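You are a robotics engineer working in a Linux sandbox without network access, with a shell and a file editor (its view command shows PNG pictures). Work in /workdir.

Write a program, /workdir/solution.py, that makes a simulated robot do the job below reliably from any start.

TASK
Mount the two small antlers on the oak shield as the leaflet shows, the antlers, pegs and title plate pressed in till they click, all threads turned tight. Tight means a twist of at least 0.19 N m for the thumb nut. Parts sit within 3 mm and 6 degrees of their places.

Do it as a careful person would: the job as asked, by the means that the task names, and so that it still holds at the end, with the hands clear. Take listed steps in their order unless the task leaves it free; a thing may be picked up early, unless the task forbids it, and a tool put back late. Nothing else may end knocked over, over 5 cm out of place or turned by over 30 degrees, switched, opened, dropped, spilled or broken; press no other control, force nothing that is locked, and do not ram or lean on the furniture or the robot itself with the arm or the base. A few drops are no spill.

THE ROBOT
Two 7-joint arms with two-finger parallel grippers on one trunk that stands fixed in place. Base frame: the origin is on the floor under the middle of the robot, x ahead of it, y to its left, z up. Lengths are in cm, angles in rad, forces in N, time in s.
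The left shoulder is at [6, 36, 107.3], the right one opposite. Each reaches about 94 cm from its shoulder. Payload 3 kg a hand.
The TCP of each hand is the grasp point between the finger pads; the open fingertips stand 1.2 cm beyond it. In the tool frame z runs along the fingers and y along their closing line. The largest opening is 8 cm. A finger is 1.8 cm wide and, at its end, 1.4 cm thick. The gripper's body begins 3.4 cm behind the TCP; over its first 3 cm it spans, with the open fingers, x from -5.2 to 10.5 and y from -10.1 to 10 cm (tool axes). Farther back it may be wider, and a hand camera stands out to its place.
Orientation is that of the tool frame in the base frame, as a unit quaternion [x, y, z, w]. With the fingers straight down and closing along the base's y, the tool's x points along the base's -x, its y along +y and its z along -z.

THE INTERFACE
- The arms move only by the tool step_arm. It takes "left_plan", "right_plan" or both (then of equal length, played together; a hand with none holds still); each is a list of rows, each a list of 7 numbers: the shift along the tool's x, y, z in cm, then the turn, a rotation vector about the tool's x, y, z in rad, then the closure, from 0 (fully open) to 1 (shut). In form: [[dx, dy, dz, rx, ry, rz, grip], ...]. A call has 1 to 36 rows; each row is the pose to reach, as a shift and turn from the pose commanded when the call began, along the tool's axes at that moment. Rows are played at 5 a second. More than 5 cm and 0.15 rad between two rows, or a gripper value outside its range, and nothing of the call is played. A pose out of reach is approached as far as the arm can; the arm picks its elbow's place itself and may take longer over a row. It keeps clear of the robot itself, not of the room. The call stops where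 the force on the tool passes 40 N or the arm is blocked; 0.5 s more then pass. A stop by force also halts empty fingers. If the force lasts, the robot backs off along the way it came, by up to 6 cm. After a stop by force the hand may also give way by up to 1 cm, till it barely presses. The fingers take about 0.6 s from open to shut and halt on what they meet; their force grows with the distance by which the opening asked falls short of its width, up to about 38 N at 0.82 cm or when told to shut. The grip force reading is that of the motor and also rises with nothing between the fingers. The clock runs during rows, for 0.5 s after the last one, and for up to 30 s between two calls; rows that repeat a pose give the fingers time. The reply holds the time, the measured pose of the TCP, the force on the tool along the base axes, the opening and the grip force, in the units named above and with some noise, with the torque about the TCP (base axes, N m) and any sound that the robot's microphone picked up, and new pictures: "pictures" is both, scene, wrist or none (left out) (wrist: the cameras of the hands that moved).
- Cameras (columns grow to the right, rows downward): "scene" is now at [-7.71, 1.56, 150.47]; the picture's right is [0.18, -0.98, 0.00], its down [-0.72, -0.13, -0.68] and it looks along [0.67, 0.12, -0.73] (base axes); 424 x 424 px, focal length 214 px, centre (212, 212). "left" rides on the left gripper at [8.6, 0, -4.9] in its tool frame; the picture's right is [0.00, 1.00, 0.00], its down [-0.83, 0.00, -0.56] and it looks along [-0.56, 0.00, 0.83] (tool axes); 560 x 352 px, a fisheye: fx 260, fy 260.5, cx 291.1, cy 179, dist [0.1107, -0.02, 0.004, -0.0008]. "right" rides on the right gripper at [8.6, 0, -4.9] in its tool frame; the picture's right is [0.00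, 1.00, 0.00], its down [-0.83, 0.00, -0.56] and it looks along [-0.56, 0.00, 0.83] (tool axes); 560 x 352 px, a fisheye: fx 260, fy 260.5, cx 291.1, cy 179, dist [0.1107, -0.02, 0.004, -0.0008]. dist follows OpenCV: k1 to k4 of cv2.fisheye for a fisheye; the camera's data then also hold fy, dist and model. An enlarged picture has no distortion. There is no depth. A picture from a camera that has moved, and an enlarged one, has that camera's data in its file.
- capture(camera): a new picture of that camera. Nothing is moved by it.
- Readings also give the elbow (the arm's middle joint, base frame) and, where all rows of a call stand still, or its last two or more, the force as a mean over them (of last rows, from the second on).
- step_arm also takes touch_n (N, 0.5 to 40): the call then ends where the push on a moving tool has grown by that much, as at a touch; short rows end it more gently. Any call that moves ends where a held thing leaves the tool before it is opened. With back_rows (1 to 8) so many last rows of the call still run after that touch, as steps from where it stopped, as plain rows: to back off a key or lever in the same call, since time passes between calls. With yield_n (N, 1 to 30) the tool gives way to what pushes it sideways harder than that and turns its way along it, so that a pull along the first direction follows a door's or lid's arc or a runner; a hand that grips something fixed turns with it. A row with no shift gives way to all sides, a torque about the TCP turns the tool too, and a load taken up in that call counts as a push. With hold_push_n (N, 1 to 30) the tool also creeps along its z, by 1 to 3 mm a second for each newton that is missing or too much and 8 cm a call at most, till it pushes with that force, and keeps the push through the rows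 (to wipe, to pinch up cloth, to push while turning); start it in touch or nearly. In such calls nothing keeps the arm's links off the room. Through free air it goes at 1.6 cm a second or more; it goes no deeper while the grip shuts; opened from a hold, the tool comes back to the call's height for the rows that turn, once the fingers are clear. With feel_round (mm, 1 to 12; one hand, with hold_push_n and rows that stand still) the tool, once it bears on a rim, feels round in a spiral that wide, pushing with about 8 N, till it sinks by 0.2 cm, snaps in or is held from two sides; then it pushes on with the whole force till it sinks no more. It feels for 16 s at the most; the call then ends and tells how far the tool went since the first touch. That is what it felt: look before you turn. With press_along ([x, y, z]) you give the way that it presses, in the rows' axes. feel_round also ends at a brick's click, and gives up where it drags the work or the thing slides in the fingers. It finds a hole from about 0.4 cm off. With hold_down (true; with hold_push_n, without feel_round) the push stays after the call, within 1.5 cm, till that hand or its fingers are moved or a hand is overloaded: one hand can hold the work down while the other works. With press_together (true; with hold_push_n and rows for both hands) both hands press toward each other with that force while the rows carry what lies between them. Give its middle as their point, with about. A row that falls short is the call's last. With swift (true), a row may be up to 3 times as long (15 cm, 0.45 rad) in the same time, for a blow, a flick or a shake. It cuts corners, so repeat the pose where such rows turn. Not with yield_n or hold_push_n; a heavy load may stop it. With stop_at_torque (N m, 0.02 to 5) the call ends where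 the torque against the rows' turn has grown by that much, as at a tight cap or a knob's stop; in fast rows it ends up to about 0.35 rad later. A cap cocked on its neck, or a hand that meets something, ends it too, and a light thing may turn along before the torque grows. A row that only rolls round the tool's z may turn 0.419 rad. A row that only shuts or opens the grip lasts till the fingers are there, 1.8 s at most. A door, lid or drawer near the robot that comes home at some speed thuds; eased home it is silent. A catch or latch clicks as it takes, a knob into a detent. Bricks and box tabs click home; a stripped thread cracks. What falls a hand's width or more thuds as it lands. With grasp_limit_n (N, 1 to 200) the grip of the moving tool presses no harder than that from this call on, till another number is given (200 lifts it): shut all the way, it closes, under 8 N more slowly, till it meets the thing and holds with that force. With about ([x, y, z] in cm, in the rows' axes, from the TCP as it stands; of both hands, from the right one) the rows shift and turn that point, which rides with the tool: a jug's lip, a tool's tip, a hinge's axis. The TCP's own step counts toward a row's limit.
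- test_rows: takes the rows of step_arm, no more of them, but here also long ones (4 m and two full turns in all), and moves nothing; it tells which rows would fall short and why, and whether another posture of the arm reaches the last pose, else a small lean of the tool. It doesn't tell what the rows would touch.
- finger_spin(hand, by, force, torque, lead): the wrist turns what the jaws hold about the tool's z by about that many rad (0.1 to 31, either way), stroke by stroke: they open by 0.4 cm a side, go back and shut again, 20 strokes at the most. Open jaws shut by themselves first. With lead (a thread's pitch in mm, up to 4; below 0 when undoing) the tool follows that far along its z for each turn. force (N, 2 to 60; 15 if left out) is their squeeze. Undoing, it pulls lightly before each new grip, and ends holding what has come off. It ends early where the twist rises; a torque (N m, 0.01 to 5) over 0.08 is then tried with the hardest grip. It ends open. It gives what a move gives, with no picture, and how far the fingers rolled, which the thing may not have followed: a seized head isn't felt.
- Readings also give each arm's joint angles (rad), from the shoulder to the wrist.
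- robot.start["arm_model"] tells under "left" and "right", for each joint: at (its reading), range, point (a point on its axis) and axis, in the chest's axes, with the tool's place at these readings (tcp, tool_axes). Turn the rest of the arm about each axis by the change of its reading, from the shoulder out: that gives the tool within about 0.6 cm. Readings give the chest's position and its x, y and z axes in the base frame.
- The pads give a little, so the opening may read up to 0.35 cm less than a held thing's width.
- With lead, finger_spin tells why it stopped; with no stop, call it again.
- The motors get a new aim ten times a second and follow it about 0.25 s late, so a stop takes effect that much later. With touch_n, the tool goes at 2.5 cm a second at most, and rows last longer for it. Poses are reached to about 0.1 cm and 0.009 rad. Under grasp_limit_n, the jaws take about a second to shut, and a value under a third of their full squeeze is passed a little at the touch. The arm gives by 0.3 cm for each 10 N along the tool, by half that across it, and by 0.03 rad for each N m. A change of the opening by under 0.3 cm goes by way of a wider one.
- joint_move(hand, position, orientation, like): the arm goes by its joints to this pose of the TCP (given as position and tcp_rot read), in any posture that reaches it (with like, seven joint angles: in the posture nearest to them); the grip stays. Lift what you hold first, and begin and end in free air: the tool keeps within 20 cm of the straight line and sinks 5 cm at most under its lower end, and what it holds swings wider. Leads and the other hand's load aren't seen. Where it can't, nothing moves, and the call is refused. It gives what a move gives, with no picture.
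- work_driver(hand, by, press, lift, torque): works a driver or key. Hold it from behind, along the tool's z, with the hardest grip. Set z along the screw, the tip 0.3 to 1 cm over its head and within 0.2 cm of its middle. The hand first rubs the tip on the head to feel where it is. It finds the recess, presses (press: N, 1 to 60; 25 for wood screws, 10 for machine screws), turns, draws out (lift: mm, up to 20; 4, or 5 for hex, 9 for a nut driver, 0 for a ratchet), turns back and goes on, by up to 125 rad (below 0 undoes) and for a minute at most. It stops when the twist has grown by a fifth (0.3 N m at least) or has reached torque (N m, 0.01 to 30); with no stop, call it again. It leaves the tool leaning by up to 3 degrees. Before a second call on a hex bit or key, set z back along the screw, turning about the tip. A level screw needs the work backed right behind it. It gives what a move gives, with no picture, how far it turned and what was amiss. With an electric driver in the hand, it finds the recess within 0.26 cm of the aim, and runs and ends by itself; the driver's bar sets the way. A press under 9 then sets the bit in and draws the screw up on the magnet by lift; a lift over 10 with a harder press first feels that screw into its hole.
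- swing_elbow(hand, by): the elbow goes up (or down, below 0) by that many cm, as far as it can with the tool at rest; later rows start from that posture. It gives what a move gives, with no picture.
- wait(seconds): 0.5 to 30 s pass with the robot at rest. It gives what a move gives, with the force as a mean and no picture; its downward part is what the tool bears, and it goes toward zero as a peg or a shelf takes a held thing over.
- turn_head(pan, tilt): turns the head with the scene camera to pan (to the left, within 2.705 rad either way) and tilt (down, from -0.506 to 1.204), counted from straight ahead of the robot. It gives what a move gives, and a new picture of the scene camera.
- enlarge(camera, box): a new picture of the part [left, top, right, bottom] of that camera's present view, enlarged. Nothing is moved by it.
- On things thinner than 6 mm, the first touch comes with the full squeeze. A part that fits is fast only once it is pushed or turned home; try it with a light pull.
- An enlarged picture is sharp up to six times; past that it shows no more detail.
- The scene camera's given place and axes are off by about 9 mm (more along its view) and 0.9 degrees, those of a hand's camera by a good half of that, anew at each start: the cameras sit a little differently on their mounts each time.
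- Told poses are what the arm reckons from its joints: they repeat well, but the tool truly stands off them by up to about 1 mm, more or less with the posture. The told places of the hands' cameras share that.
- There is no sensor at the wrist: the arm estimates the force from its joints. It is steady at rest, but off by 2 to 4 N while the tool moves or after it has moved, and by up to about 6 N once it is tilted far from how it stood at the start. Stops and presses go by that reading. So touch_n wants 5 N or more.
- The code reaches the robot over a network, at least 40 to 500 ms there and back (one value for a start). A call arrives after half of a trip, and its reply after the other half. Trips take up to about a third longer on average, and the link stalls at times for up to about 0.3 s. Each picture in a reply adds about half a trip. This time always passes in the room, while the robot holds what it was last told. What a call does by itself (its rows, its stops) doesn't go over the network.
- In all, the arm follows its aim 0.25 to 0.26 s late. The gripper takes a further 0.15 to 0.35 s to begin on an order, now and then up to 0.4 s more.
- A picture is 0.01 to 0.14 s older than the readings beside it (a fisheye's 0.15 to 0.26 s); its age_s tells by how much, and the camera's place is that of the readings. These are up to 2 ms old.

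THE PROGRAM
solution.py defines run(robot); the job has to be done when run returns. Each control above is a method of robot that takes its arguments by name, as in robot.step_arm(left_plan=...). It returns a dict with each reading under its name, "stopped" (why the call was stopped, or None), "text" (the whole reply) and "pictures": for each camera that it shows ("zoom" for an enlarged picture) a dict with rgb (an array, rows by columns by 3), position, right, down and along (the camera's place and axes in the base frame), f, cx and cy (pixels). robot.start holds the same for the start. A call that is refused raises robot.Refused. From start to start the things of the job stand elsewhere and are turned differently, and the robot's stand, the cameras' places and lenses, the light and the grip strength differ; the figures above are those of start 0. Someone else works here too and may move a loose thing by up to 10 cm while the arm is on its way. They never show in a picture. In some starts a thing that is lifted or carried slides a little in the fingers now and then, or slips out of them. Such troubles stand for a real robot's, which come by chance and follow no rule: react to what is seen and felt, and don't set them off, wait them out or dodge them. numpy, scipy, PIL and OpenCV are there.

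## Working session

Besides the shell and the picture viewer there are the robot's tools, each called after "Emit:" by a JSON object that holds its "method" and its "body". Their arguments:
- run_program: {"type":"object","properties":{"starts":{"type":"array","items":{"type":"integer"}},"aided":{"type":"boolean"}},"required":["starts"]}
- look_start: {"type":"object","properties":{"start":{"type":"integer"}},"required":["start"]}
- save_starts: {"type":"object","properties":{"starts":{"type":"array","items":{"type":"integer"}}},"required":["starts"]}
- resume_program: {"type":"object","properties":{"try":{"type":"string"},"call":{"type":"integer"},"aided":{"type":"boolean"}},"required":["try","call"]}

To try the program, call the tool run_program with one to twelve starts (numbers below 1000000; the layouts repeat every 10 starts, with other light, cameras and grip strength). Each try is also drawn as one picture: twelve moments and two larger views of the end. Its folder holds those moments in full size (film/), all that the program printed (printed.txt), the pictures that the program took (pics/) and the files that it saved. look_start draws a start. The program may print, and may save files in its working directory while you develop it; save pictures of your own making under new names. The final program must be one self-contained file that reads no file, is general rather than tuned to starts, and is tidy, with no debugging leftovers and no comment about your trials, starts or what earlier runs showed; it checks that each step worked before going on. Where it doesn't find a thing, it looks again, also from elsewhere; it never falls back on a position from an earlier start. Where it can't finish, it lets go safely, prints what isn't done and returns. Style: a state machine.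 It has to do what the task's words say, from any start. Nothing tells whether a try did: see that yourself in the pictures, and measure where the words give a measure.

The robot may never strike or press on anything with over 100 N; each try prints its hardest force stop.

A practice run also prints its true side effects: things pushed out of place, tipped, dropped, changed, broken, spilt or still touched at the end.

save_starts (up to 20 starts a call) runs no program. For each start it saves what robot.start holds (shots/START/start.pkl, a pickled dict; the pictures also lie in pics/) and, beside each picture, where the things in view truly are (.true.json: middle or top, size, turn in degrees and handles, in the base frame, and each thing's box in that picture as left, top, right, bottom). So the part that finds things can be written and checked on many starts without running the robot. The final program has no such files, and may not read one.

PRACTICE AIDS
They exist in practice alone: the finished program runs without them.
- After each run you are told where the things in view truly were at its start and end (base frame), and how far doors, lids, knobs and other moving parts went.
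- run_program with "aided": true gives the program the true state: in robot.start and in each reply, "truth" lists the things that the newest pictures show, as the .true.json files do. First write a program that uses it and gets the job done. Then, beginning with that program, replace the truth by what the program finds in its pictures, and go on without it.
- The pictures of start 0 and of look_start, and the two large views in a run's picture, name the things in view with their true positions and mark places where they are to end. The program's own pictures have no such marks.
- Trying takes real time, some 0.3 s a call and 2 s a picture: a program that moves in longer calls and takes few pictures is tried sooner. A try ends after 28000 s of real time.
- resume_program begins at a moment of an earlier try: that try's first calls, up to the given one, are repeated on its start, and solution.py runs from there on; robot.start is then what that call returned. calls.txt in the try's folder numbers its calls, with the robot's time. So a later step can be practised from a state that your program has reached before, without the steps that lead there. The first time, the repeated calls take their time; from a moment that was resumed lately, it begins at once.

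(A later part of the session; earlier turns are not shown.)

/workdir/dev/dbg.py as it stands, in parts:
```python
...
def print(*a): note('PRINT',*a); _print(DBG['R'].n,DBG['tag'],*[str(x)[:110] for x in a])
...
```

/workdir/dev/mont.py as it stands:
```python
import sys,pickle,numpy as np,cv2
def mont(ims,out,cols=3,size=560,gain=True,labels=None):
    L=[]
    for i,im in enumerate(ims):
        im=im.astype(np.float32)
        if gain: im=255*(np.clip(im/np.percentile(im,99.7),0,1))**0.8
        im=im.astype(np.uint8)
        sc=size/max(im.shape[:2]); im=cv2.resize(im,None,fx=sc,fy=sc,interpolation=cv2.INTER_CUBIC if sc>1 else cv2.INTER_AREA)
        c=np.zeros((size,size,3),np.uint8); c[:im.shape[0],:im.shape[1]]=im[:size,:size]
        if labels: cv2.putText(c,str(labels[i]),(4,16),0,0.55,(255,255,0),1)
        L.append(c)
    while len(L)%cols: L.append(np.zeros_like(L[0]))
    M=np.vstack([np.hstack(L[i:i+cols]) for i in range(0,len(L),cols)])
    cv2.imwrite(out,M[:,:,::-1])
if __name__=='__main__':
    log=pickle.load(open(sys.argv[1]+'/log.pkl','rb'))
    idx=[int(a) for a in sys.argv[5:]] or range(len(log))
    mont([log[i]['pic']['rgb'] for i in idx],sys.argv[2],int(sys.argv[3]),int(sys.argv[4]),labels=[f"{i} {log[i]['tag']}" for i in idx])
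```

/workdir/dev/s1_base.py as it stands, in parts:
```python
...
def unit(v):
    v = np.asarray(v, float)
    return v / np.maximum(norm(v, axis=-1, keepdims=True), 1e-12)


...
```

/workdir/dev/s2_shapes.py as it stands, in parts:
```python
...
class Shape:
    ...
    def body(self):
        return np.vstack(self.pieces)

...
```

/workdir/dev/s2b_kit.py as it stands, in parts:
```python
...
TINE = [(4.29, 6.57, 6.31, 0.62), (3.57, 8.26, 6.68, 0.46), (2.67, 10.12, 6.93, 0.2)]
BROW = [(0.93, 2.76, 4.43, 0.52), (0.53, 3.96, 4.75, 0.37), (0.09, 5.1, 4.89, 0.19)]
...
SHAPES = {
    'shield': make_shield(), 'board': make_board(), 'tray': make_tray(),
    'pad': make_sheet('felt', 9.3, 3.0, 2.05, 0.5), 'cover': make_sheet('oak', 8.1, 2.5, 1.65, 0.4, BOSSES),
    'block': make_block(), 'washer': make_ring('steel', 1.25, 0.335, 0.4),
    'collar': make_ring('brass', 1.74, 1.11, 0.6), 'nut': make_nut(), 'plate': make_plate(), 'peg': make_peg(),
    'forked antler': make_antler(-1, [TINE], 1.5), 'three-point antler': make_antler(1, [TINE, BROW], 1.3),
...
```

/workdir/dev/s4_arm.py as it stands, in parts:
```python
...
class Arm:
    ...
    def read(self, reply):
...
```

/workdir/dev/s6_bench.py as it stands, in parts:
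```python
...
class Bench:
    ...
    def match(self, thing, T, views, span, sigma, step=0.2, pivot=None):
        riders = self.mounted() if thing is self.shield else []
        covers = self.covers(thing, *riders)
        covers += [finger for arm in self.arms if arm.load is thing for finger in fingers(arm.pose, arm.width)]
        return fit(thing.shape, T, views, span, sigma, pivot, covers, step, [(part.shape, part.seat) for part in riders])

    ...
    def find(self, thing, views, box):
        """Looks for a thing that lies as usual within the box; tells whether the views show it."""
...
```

View /workdir/pics/a.png

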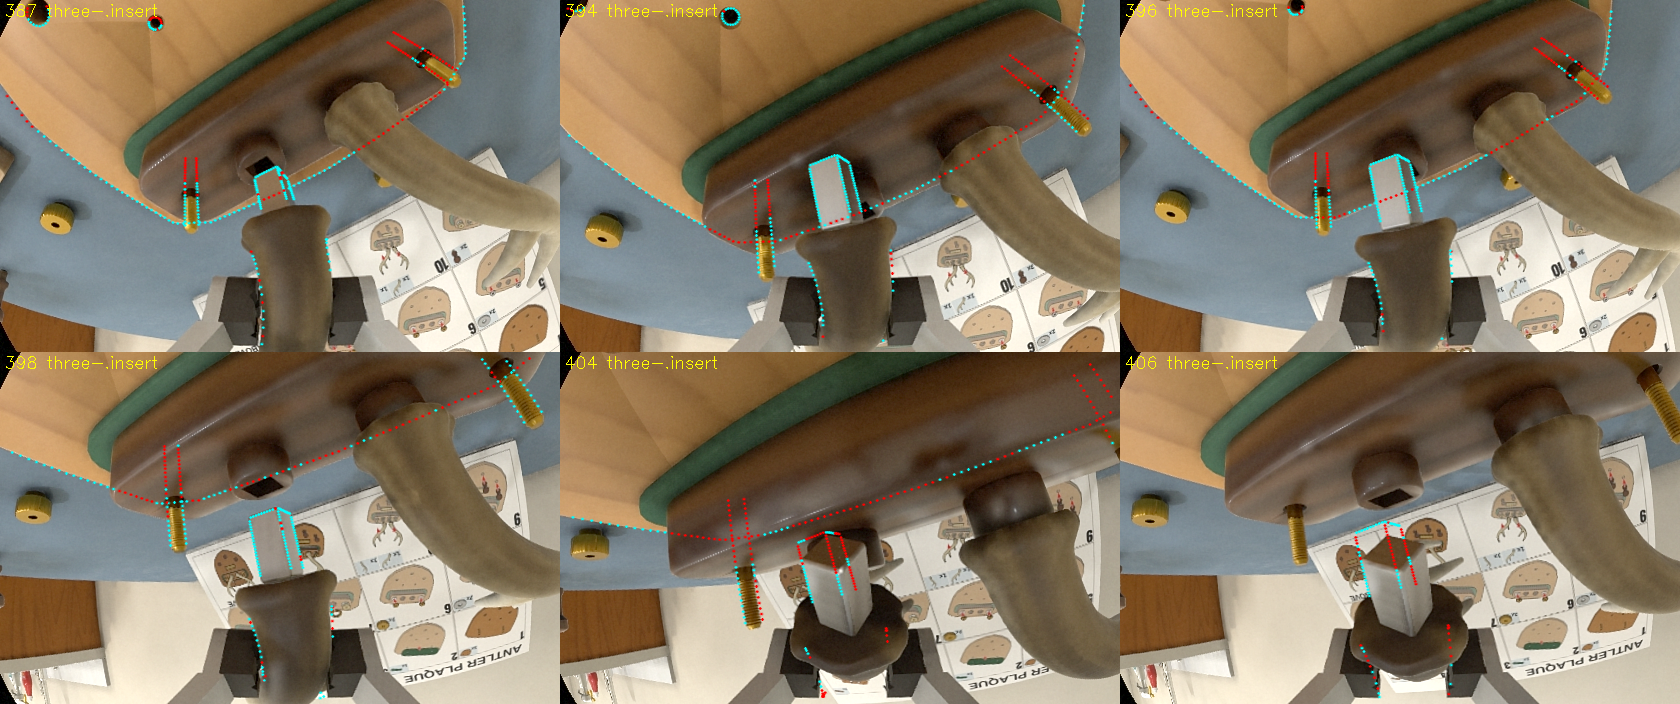

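```bash
cd /workdir/runs; awk '$1>=388 && $1<=399 || $1>=439 && $1<=453|| $1>=556 && $1<=569' 035_start54/trace.txt | grep -v multi | awk '/ fit /{if($1==last && $3==lk){n++; if(n>0) next} else n=0; last=$1; lk=$3} {print}' | sed -e 's/stopped in row . (left hand)://; s/the left tool went since the first touch://; s/Tz [-0-9.]*//' | cut -c1-150; cd ../dev; python3 lg.py 035_start54 389,440,557 399,453,569 3 1
```

```text
 388 == forked.go_on tries 5 t 602.1
 389       fit forked antler m0.67 s0.76 d [-0.42 -0.   -0.02] [-1.1  2.5 -3.2] 
 389    plan left 3.1 w 1.94 at [60.05  8.84 90.65] G [-2.75  2.75  4.97] [ 0.36  0.66 -0.66]  spot [58.   25.   75.74] 4.7 s
 389 == forked.set_down tries 5 t None
 390     r {'by': 30.0} [58.04 -4.27 96.78] w 3.72 F [-0.2 -1.6  0.8]  right hand out of reach, approached as far as the arm can: row 1
 393       fit forked antler m0.80 s0.76 d [-0.04  0.21 -0.15] [1.3 0.1 1.5] 
 396     l {'touch_n': 5} [57.99 19.03 78.34] w 1.83 F [ 0.8 -1.3 -2.1]   TOUCH
 397     l {'grasp_limit_n': 200.0} [57.99 19.03 78.34] w 3.24 F [ 1.  -1.1 -1.8]  
 399       fit forked antler m0.26 s1.00 d [ 0.38 -0.46  0.  ] [-0.6  0.  -0.3] 
 399 == forked.choose tries 6 t None
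 439 == forked.go_on tries 7 t 761.9
 440       fit forked antler m0.76 s0.74 d [ 0.08 -0.01 -0.01] [-1.2 -0.1 -2. ] 
 440    plan right 4.5 w 1.94 at [66.89 -8.79 87.62] G [-2.62  2.87  4.59] [ 0.42  0.65 -0.63]  spot [58.   25.   75.74] 7.6 s
 440 == forked.set_down tries 7 t None
 441     l {'by': 30.0} [71.97  3.01 96.46] w 3.66 F [ 0.6  0.4 -1.2]  left hand out of reach, approached as far as the arm can: row 1
 444     r {'by': 30.0} [62.17 -8.17 91.43] w 1.89 F [-0.8 -1.2  0.8]  right hand out of reach, approached as far as the arm can: row 1
 447       fit forked antler m0.88 s0.72 d [-0.01 -0.04  0.02] [-0.5  0.1 -1.1] 
 450     r {'touch_n': 5} [57.91 19.36 77.97] w 1.89 F [-0.7  0.8  0.3]  stopped in row 10 (right hand): TOUCH
 451     r {'grasp_limit_n': 200.0} [57.91 19.36 77.97] w 3.3 F [-0.6  1.   0.4]  
 453       fit forked antler m0.18 s1.00 d [-0.22  0.14 -0.  ] [0.8 0.2 0.4] 
 453 == forked.choose tries 8 t None
 556 == forked.go_on tries 11 t 1136.1
 557       fit forked antler m0.71 s0.80 d [-0.03 -0.07 -0.05] [ 1.5 -1.4 -1.2] 
 557    plan right 3.9 w 1.94 at [66.92 -5.1  91.87] G [-2.6   2.76  4.53] [ 0.16  0.7  -0.69]  spot [75.5   5.   75.74] 5.4 s
 557 == forked.set_down tries 11 t None
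 558     l {'by': 30.0} [59.2   4.79 97.12] w 3.75 F [ 3.2  0.4 -1.2]  left hand out of reach, approached as far as the arm can: row 1
 561     l {'position': [41.94, 35.96, 103.2], 'orientation': [-0.0009999970000135001, 0.9999970000135, -0.0009999970000135001, 0.0019999940000270003]
 563       fit forked antler m0.68 s0.80 d [ 0.05 -0.06  0.02] [ 0.3  0.5 -0.5] 
 563       fit plate m0.96 s0.93 d [-0.06 -0.12 -0.04] [-0.3 -0.2 -0. ] err [-0.03 -0.19 -0.01] tilt 0.3/0
 563       fit nut m0.98 s1.00 d [-0.01 -0.    0.  ] [-0.1 -0.1 -0. ] err [-0.08 -0.01  0.02] tilt 0.2/0
 566     r {'touch_n': 5} [76.82 -0.25 77.9 ] w 1.92 F [ 0.1  0.3 -0.1]  stopped in row 10 (right hand): TOUCH
 567     r {'grasp_limit_n': 200.0} [76.82 -0.25 77.9 ] w 3.33 F [0.  0.2 0. ]  
 569       fit forked antler m0.94 s1.00 d [ 0.1  0.1 -0. ] [0.4 0.2 0.8] 
 569 == forked.choose tries 12 t None
 569    plan left 1.5 w 2.15 at [75.51  5.05 75.8 ] G [-0.53  0.31  3.06] [ 0.17  0.46 -0.87]  spot None 1.1 s
 569 == forked.pick tries 12 t None
```

View /workdir/pics/a.png

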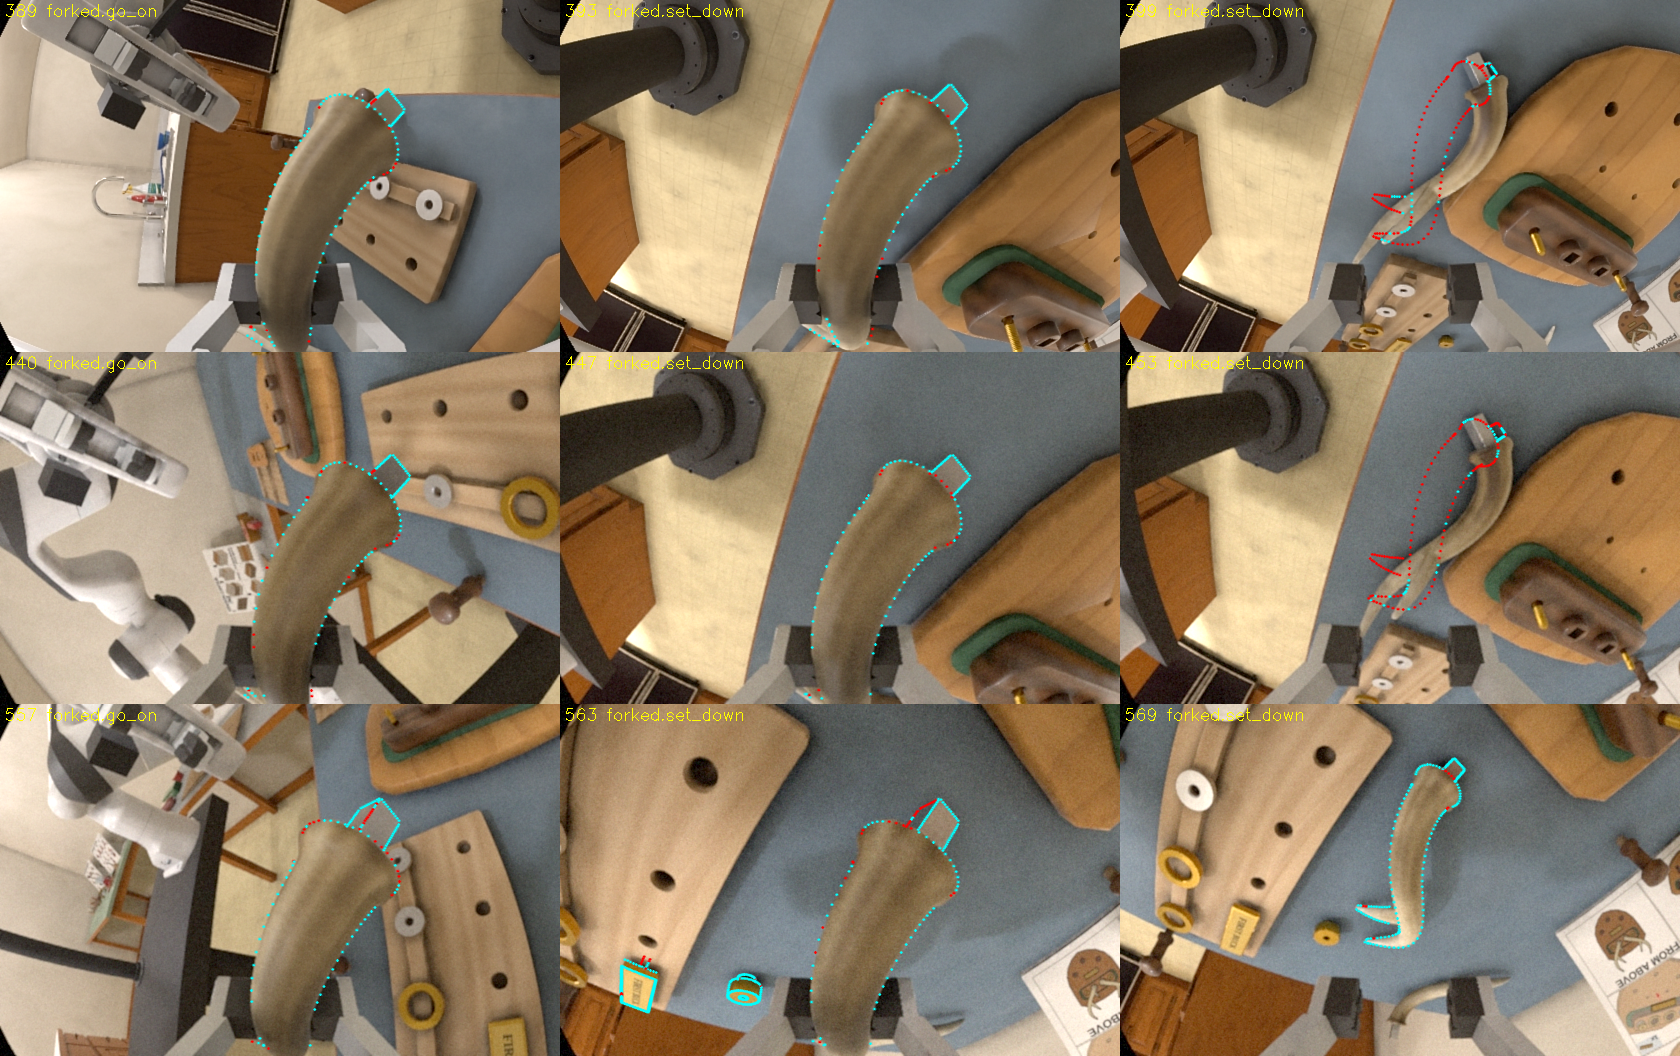

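```bash
cd /workdir/dev; sed -n 8,26p s2b_kit.py; grep -n "def make_antler" -A42 s2b_kit.py; grep -n "def resting" -A8 s2_shapes.py; sed -n 197,220p s2_shapes.py; cat off.py | head -20
```

```text
PEG_HOLES = [(-6.2, -3.7), (6.2, -3.7), (0.0, -7.2)]
PLATE_HOLES = [(-2.8, 0.0), (2.8, 0.0)]
BOSSES = [(-2.25, 0.0), (2.25, 0.0)]
SHIELD_HALF = [(0, -11.7), (4.1, -10.3), (7.5, -8.0), (9.9, -4.8), (11.15, -1.0), (11.45, 4.0),
               (11.45, 10.2), (9.5, 12.0), (4.0, 12.9), (0, 13.2)]
PEG_PROFILE = [(0.0, 0.48), (1.2, 0.48), (1.21, 0.9), (1.8, 0.9), (2.25, 0.63), (4.1, 0.66),
               (4.6, 1.2), (5.4, 1.2), (5.65, 0.95), (5.8, 0.4)]
BEAM = [(0.03, 0.03, 1.0, 1.22), (0.18, 0.26, 1.88, 1.11), (0.92, 1.05, 3.36, 1.04), (2.65, 2.59, 4.79, 0.97),
        (4.99, 4.78, 5.73, 0.92), (7.22, 8.51, 6.6, 0.72), (6.87, 12.02, 7.78, 0.4), (6.14, 13.52, 8.54, 0.17)]
TINE = [(4.29, 6.57, 6.31, 0.62), (3.57, 8.26, 6.68, 0.46), (2.67, 10.12, 6.93, 0.2)]
BROW = [(0.93, 2.76, 4.43, 0.52), (0.53, 3.96, 4.75, 0.37), (0.09, 5.1, 4.89, 0.19)]
TENON = (0.48, 1.85)
LETTERING = np.array([[' .:+#'.index(shade) for shade in row] for row in (     # on the plate, in cells of 1 by 1.5 mm
    '  .......  ...    ..   ....                              ',
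    ' .++:::+#+:#++++:++::::+#+:. .+++#::++..:.:+:...:++::.   ',
    ' .##:..+#::##+#+:+#+:..:#:.   +#+#+:#+....+#:   .###+.   ',
    ' .##:..+#::####+.::++:.:#:    +#:+#:##:...+#:   .####+.  ',
    ' .++...:+::++:++:::::..:+:.  .:+:++.:++::..::::.:++::+:  ',
    '                  ..                                     ')], np.float32)
135:def make_antler(side, tines, burr):
136-    """side is 1 for the antler that spreads toward its own +x, -1 for its mirror image."""
137-    s = Shape('bone')
138-    for knots in [BEAM] + tines:
139-        s.tube(np.array(knots) * [side, 1, 1, 1])
140-    h, length = TENON
141-    sides = [np.array(n, float) for n in ((1, 0, 0), (0, 1, 0), (-1, 0, 0), (0, -1, 0))]
142-    for a, b in zip(sides, sides[1:] + sides[:1]):
143-        corner = h * (a + b)
144-        s.line(corner - length * UP, corner, a, b, 2.0, 20)
145-        s.line(corner - length * UP, h * (a - b) - length * UP, a, -UP, 2.0, 10)
146-    out = level(circle(1, n=48), 0)
147-    s.edges = np.vstack([s.edges, np.c_[burr * out + 0.25 * UP, np.cross(UP, out), unit(out - 2 * UP), unit(out + 0.7 * UP),
148-                                        np.ones((len(out), 2))]])
149-    s.balls = np.vstack([s.balls, [(x, y, 0.35, 0.38) for x, y in circle(1.05, n=20)], [(0, 0, 0.6, 0.7)]])
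150-    s.prism(oblong(h, h), -length, 0)
151-    s.prism(circle(1.5), 0, 0.6)
152-    s.ups = [(x * side, y, z) for x, y, z in ((0.305, -0.657, 0.69), (0.68, -0.6, 0.43), (0.38, 0.17, -0.91),
153-                                              (-0.05, 0.55, -0.83), (-0.74, 0.67, -0.03))]
154-    return s
155-
156-
157-def make_board():
158-    s = Shape('pine')
159-    outline = oblong(12.5, 5.5, 0.4)
160-    s.rim(outline, 1.6, step=0.4)
161-    s.rim(outline, 0.0, -1, 0.3, 0.8)
162-    for x, r in ((-9.5, 0.57), (-4.0, 0.57), (1.5, 0.57), (5.0, 0.33), (10.6, 0.33)):
163-        s.hole(circle(r, x, 3.0), 1.6)
164-    s.prism(outline, 0, 1.6)
165-    s.prism(oblong(12.0, 0.7, 0, 0, -2.8), 1.6, 2.3)
166-    return s
167-
168-
169-def make_tray():
170-    s = Shape('pine', 2)
171-    s.rim(oblong(10.0, 7.5), 0.4, step=0.4)
172-    s.prism(oblong(10.0, 7.5), 0, 0.4)
173-    for x in (-4.5, 4.5):
174-        s.rim(oblong(0.4, 7.5, 0, x), 1.6, 1, 0.5)
175-        s.prism(oblong(0.4, 7.5, 0, x), 0.4, 1.6)
176-    return s
177-
203:    def resting(self, up):
204-        """Its pose on a support at height 0 when its own direction up points upward."""
205-        R = swing(unit(up), UP) if up[2] > -0.999 else DOWN
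206-        return frame((0, 0, -(self.body @ R[2]).min()), R)
207-
208-    def stencil(self, T):
209-        """Points on its top with the height of its underside there, and points just beside it."""
210-        body = apply(T, self.body)
211-        low, high = body.min(0)[:2] - 1.3, body.max(0)[:2] + 1.3
    def levelled(self, T):
        """The poses near T in which it could rest on something level."""
        turn = np.eye(3) if self.turns else rot(z=np.arctan2(T[2, 1], T[2, 0]))
        ups, middle = [T[:3, :3] @ turn @ unit(up) for up in self.ups], frame(apply(T, self.middle))
        return [middle @ frame(R=swing(up, UP)) @ inv(middle) @ T for up in ups if up[2] > 0.95]

    def resting(self, up):
        """Its pose on a support at height 0 when its own direction up points upward."""
        R = swing(unit(up), UP) if up[2] > -0.999 else DOWN
        return frame((0, 0, -(self.body @ R[2]).min()), R)

    def stencil(self, T):
        """Points on its top with the height of its underside there, and points just beside it."""
        body = apply(T, self.body)
        low, high = body.min(0)[:2] - 1.3, body.max(0)[:2] + 1.3
        xy = grid(low, high, 0.15)
        under, top = (h.reshape(xy.shape[:2]) for h in self.heights(T, xy.reshape(-1, 2)))
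        mask = top > under
        for x, y, radius in self.openings if T[2, 2] ** 2 > 0.9 else ():
            mask &= norm(xy - apply(T, [x, y, 0])[:2], axis=2) > radius
        away, nearest = distance_transform_edt(~mask, 0.15, return_indices=True)
        inner = np.dstack([xy, top, under])[distance_transform_edt(mask, 0.15) > 0.25]
        outer = np.dstack([xy, maximum_filter(top, 5)[tuple(nearest)]])[(away > 0.45) & (away < 0.8)]
        return spread(inner, 70), spread(outer, 50)
"""offline helpers"""
import sys,pickle,glob,os
sys.path.insert(0,'/workdir/dev')
import numpy as np
np.set_printoptions(precision=3,suppress=True,linewidth=170)
for f in sorted(glob.glob('/workdir/dev/s[1-8]*_*.py')): exec(compile(open(f).read(),f,'exec'))
from mont import mont
def bright(im): 
    im=im.astype(np.float32); return (255*np.clip(im/np.percentile(im,99.7),0,1)**0.75).astype(np.uint8)
def draw(view,items,crop=None,zoom=1,covers=()):
    im=bright(view.rgb); im=cv2.resize(im,None,fx=zoom,fy=zoom,interpolation=cv2.INTER_CUBIC); U=[]
    for shape,T in items:
        sg=Sight(view,shape,T,covers); sg.place(T,T); uv,n=sg.uv,sg.normal; U.append(uv)
        if not len(uv): continue
        off,tr=view.find_edges(uv,n,2.5)
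        for u,o,t in zip(uv,off,tr): cv2.circle(im,tuple(int(a) for a in np.round(((u+.5)*zoom-.5)*4)),3,(0,255,255) if t>.5 and abs(o)<1.5 else (255,0,0),-1,cv2.LINE_AA,2)
    if crop and sum(map(len,U)):
        U=np.vstack(U)*zoom; c=(U.min(0)+U.max(0))/2; h=(U.max(0)-U.min(0)).max()*0.6
        im=im[max(0,int(c[1]-h)):int(c[1]+h),max(0,int(c[0]-h)):int(c[0]+h)]
    return im
```

```bash
cd /workdir/dev; cat > t39.py <<'E'
from off import *
for kind,side,tines in (('forked antler',-1,[TINE]),('three-point antler',1,[TINE,BROW])):
    sh=SHAPES[kind]; B=sh.balls
    g=np.stack(np.meshgrid(np.arange(-9,9,.15),np.arange(-2,15,.15),np.arange(-2,10,.15)),-1).reshape(-1,3)
    ins=np.zeros(len(g),bool)
    for b in B: ins|=norm(g-b[:3],axis=1)<b[3]
    ten=(abs(g[:,0])<.48)&(abs(g[:,1])<.48)&(g[:,2]<0)&(g[:,2]>-1.85)
    for dens in (1,4):
        com=(g[ins].sum(0)+dens*g[ten].sum(0))/(ins.sum()+dens*ten.sum())
        print(kind,'dens',dens,'com',com,'vol',ins.sum()*.15**3)
        H=ConvexHull(sh.body); V=sh.body[H.vertices]
        for up in sh.ups:
            up=unit(up); h=lambda u:com@u-(V@u).min()
            a=unit(np.cross(up,[0.3,0.9,0.2])); b=np.cross(up,a); res=[]
            for ang in np.arange(0,360,15):
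                d=a*np.cos(np.radians(ang))+b*np.sin(np.radians(ang))
                hs=np.array([h(unit(up*np.cos(t)+d*np.sin(t))) for t in np.radians(np.arange(0,60,1))])
                k=np.argmax(hs); res.append((hs[k]-hs[0],k))
            print('  up',up,'h',round(h(up),2),'min barrier',np.round(min(res),3))
E
python3 t39.py; cd ../runs; cat > /tmp/sd.py <<'E'
import glob,re
for d in sorted(glob.glob('/workdir/runs/02[4-9]*/trace.txt')+glob.glob('/workdir/runs/03*/trace.txt')):
    L=open(d).read().split('\n'); st='';plan=''
    for i,l in enumerate(L):
        if ' plan ' in l: plan=l
        m=re.match(r'\s*(\d+) == (\S+)',l)
        if m:
            if st in('forked.set_down','three-.set_down') and m.group(2).endswith('choose'):
                blk=L[i0:i]; fits=[x for x in blk if 'fit '+st[:3] in x]; t=[x for x in blk if "'touch_n': 5" in x]
                if t and fits:
                    n=int(t[0].split()[0]); pre=[float(x[x.find(' m0')+2:][:4]) if ' m0' in x else 1 for x in fits if int(x.split()[0])<n]; post=[float(x[x.find(' m0')+2:][:4]) if ' m0' in x else 1 for x in fits if int(x.split()[0])>n]
                    print(d[14:25],n,st[:3],'OK  ' if post and max(post)>.62 else 'FLIP',max(pre),plan[plan.find('G '):plan.find('spot')].replace('  ',' '),re.findall(r'F \[.*?\]',t[0])[0],re.findall(r'row \d+',t[0])[:1])
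            st=m.group(2); i0=i
E
python3 /tmp/sd.py
```

```text
forked antler dens 1 com [-2.901  3.39   4.127] vol 49.84537499999999
  up [-0.305 -0.657  0.69 ] h 3.24 min barrier [0. 0.]
  up [-0.678 -0.598  0.428] h 3.11 min barrier [ 0.179 20.   ]
  up [-0.38   0.17  -0.909] h 1.78 min barrier [ 0.136 47.   ]
  up [ 0.05   0.552 -0.833] h 1.88 min barrier [ 0.035 12.   ]
  up [ 0.741  0.671 -0.03 ] h 1.58 min barrier [ 0.332 50.   ]
forked antler dens 4 com [-2.639  3.087  3.676] vol 49.84537499999999
  up [-0.305 -0.657  0.69 ] h 3.05 min barrier [0.008 4.   ]
  up [-0.678 -0.598  0.428] h 2.92 min barrier [ 0.239 24.   ]
  up [-0.38   0.17  -0.909] h 2.04 min barrier [ 0.124 19.   ]
  up [ 0.05   0.552 -0.833] h 2.1 min barrier [0.006 7.   ]
  up [ 0.741  0.671 -0.03 ] h 1.59 min barrier [ 0.517 59.   ]
three-point antler dens 1 com [2.844 3.392 4.14 ] vol 51.215624999999996
  up [ 0.305 -0.657  0.69 ] h 3.23 min barrier [ 0.128 16.   ]
  up [ 0.678 -0.598  0.428] h 3.08 min barrier [ 0.293 39.   ]
  up [ 0.38   0.17  -0.909] h 1.75 min barrier [ 0.171 46.   ]
  up [-0.05   0.552 -0.833] h 1.87 min barrier [ 0.063 16.   ]
  up [-0.741  0.671 -0.03 ] h 1.63 min barrier [ 0.3 54. ]
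three-point antler dens 4 com [2.593 3.096 3.698] vol 51.215624999999996
  up [ 0.305 -0.657  0.69 ] h 3.05 min barrier [ 0.121 30.   ]
  up [ 0.678 -0.598  0.428] h 2.9 min barrier [ 0.358 27.   ]
  up [ 0.38   0.17  -0.909] h 2.01 min barrier [ 0.134 20.   ]
  up [-0.05   0.552 -0.833] h 2.09 min barrier [ 0.036 12.   ]
  up [-0.741  0.671 -0.03 ] h 1.63 min barrier [ 0.466 57.   ]
025_start26 123 for OK   0.82 G [-1.02 0.83 2.57] [ 0.69 -0.09 0.72]  F [-0.3 -0.5 -2. ] ['row 11']
025_start26 139 for OK   0.8 G [-0.63 0.54 1.86] [ 0.58 -0.21 0.79]  F [0.  0.3 2.8] []
025_start26 154 for OK   0.81 G [-0.63 0.54 1.86] [ 0.58 -0.21 0.79]  F [-1.9  0.8  1.7] []
025_start26 171 for OK   0.78 G [-0.63 0.54 1.86] [ 0.58 -0.21 0.79]  F [-0.7  0.   2.7] []
025_start26 188 for OK   0.81 G [-0.63 0.54 1.86] [ 0.58 -0.21 0.79]  F [-0.5  0.3  1.1] []
026_start23 124 for FLIP 0.81 G [0. 0. 1.2] [ 0. 0. -1.]  F [-1.1 -0.2  2.7] ['row 9']
027_start31 708 thr FLIP 0.96 G [0.46 0.49 2.65] [-0.2  0.73 -0.65]  F [ 1.2  1.3 -1. ] ['row 5']
027_start31 746 thr OK   0.75 G [2.92 2.62 4.98] [-0.37 0.73 -0.58]  F [1.  2.4 0. ] ['row 10']
027_start34 370 thr OK   0.95 G [0.45 0.48 2.64] [-0.17 0.79 -0.59]  F [-1.   0.2 -0.1] ['row 8']
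031_start35 403 thr FLIP 0.93 G [0.46 0.49 2.65] [-0.2  0.73 -0.65]  F [-0.1 -1.9  0.1] ['row 11']
031_start36 420 thr OK   0.94 G [0.45 0.48 2.64] [-0.17 0.79 -0.59]  F [0.3 1.7 2.4] ['row 10']
031_start38 379 thr FLIP 0.96 G [0.46 0.49 2.65] [-0.2  0.73 -0.65]  F [-0.5  0.   0.4] ['row 10']
031_start39 420 thr OK   0.94 G [0.93 0.98 3.43] [-0.11 0.7 -0.71]  F [ 0.5 -0.9  2. ] []
032_start52 566 for OK   0.85 G [-0.3  1.43 3.04] [-0.81 -0.38 0.44] HAND  F [-0.9 -1.6  2.4] ['row 9']
032_start52 640 for OK   0.9 G [-0.38 0.86 2.46] [-0.62 -0.76 0.16] HAND  F [-1.3  0.2  0.9] ['row 10']
032_start52 742 for FLIP 0.69 G [-2.49 2.77 4.59] [ 0.39 0.47 -0.8 ]  F [-1.2 -1.8 -0.1] ['row 10']
032_start52 788 for OK   0.81 G [-2.47 2.29 4.75] [ 0.26 0.63 -0.73]  F [-0.3 -0.6 -0.1] []
032_start52 823 thr OK   0.9 G [0.44 0.49 2.65] [-0.04 0.73 -0.69]  F [-2.4  0.7 -0.3] ['row 9']
032_start52 1101 thr FLIP 0.97 G [0.65 1.  2.16] [-0.33 -0.68 0.65]  F [-0.4  1.1 -1. ] ['row 9']
032_start52 1165 thr FLIP 0.91 G [ 0.25 -0.  -1.53] [-0.5  0.  0.87] HAND  F [ 0.7 -2.4 -0.4] []
032_start52 1210 thr OK   0.93 G [2.93 2.44 5.07] [-0.36 0.75 -0.55]  F [-0.5  0.4  0.5] ['row 11']
035_start54 168 for FLIP 0.4 G [-0.33 1.13 3.1 ] [-0.91 -0.13 0.4 ] HAND  F [-0.7 -1.  -0.6] []
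035_start54 396 for FLIP 0.88 G [-2.75 2.75 4.97] [ 0.36 0.66 -0.66]  F [ 0.8 -1.3 -2.1] ['row 8']
035_start54 450 for FLIP 0.88 G [-2.62 2.87 4.59] [ 0.42 0.65 -0.63]  F [-0.7  0.8  0.3] ['row 10']
035_start54 506 for FLIP 0.77 G [-2.67 2.62 4.81] [ 0.2  0.69 -0.7 ]  F [-0.8  0.2 -0.8] ['row 4']
035_start54 566 for OK   0.74 G [-2.6  2.76 4.53] [ 0.16 0.7 -0.69]  F [ 0.1  0.3 -0.1] ['row 10']
035_start55 140 for OK   0.93 G [-0.88 1.04 3.27] [ 0.29 0.63 -0.72]  F [-1.1 -2.   1.8] ['row 10']
035_start55 155 for OK   0.91 G [-0.95 0.98 3.43] [ 0.3  0.67 -0.68]  F [-1.9 -0.4  3.1] []
035_start55 171 for FLIP 0.93 G [-0.95 0.98 3.43] [ 0.3  0.67 -0.68]  F [ 0.2 -2.3  1. ] ['row 10']
035_start55 345 thr OK   0.95 G [2.79 2.42 5.1 ] [-0.33 0.73 -0.6 ]  F [-0.9 -2.7 -1.4] ['row 11']
035_start56 288 for OK   0.96 G [-1.03 0.98 3.4 ] [ 0.18 0.5 -0.85]  F [-0.8 -1.  -0.9] []
035_start56 374 thr OK   0.95 G [0.45 0.39 2.39] [ 0.01 0.18 -0.98]  F [1.8 0.6 2.8] []
035_start56 411 thr FLIP 0.54 G [0.64 0.78 2.97] [-0.13 0.35 -0.93]  F [-4.7  0.3  4.3] ['row 7']
035_start57 184 for FLIP 0.93 G [-1.02 0.86 3.39] [ 0.26 0.64 -0.72]  F [0.3 0.  1.6] []
035_start57 230 for OK   0.88 G [-2.87 2.87 5.08] [ 0.36 0.69 -0.63]  F [0.3 0.8 3. ] []
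035_start57 402 thr FLIP 0.9 G [0.45 0.47 2.5 ] [-0.06 0.23 -0.97]  F [2.  0.8 1.6] ['row 9']
035_start57 447 thr OK   0.75 G [2.93 2.25 5.02] [-0.39 0.75 -0.54]  F [ 0.1 -0.3  2. ] []
035_start57 508 thr OK   0.93 G [2.87 2.53 4.79] [-0.55 0.7 -0.45]  F [ 0.3 -0.7  1.8] ['row 9']
035_start57 551 thr OK   0.61 G [0.49 0.12 2.58] [-0.15 0.69 -0.71]  F [ 0.9 -0.5  1.2] ['row 8']
035_start57 593 thr OK   0.86 G [0.58 0.27 2.88] [-0.02 0.92 -0.39]  F [-1.9 -0.4  2.8] []
```

```bash
cd /workdir/dev; sed -n 95,125p s2_shapes.py | grep -n "ups" ; grep -n "self.ups" s2_shapes.py; grep -n "\.ups" s*.py | cut -c1-150; cat t32.py | head -30
```

```text
56:        self.ups = [UP]                     # its directions that can point up when it lies, the usual one first
200:        ups, middle = [T[:3, :3] @ turn @ unit(up) for up in self.ups], frame(apply(T, self.middle))
s2_shapes.py:56:        self.ups = [UP]                     # its directions that can point up when it lies, the usual one first
s2_shapes.py:200:        ups, middle = [T[:3, :3] @ turn @ unit(up) for up in self.ups], frame(apply(T, self.middle))
s2b_kit.py:74:    s.ups += [(0, 1, 0), (0, -1, 0), -UP]
s2b_kit.py:101:    s.ups += [(0.77, 0, 0.64), (1, 0, 0), -UP]
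s2b_kit.py:114:    s.ups += [(0, 0.775, 0.632), (0, -0.775, 0.632), -UP]
s2b_kit.py:131:    s.ups += [(0.996, 0, 0.088)]
s2b_kit.py:152:    s.ups = [(x * side, y, z) for x, y, z in ((0.305, -0.657, 0.69), (0.68, -0.6, 0.43), (0.38, 0.17, -0.91),
s5_plan.py:251:    mirrored = [np.array(up) * [-1, 1, 1] for up in shape.ups if up[0] and not shape.turns]
s5_plan.py:252:    return [np.array(up, float) for up in shape.ups + mirrored]
s5_plan.py:304:                cost += RELAY + 0.02 * gap(T, poses[i])[0] + (not np.allclose(up, shape.ups[0]))
s6_bench.py:173:            guesses = scan.guesses(shape.ups[0], 4, (0, 1.6) if thing.kind in ('pad', 'cover') else (0,))
s6_bench.py:202:        starts = [T] + [pose for up in shape.ups for _, pose in scan.guesses(up, 3)]
s6_bench.py:224:        for _, T in sorted((guess for up in shape.ups for guess in scan.guesses(up, 5)), key=lambda guess: -guess[0]):
from ds import *
le=lambda T:int(np.degrees(np.arccos(-T[2,2])))
for run,i,d,b,th,far,near in cases(sys.argv[1].split(','),sys.argv[2].split(',') if len(sys.argv)>2 else None):
    if (run,i) not in GT: continue
    T=GT[run,i]; kind=d['kind']; b.things=b.things[:len(d['snap']['things'])]
    for k,part in PARTS.items():
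        if k==kind: break
        if k in('pad','block'): continue
        for seat in part.seats:
            t=Thing(k); t.seat=shifted(seat,-THREAD*UP) if k=='nut' else seat; t.pose=b.shield.pose@t.seat; t.known=True
            if not t.shape.hides(t.pose,apply(T,th.shape.body),np.array([70,20,400.]),0.0).any(): b.things.append(t)
    seat=b.shield.pose@PARTS[kind].seats[0]; out=[]; held=None; t=time.time()
    for step in range(6):
        p=plan_part(b.arms,b.room(th),b.table,kind,T,seat,held); held=None
        if not p: out.append('NONE <<<<'); break
        out.append(f"{p.arm.side[0]}{'H' if p.then else 'S' if p.spot is None else 'R'}{p.cost:.0f}")
        if p.spot is None: break
        T=p.spot
        if p.then: held=(p.then.arm,Grasps([p.then.grasp],[p.then.width],[0]))
    print(run[-2:],i,kind[:4],d['true']['tilt'],'%.0fs'%(time.time()-t),*out,flush=True)
```

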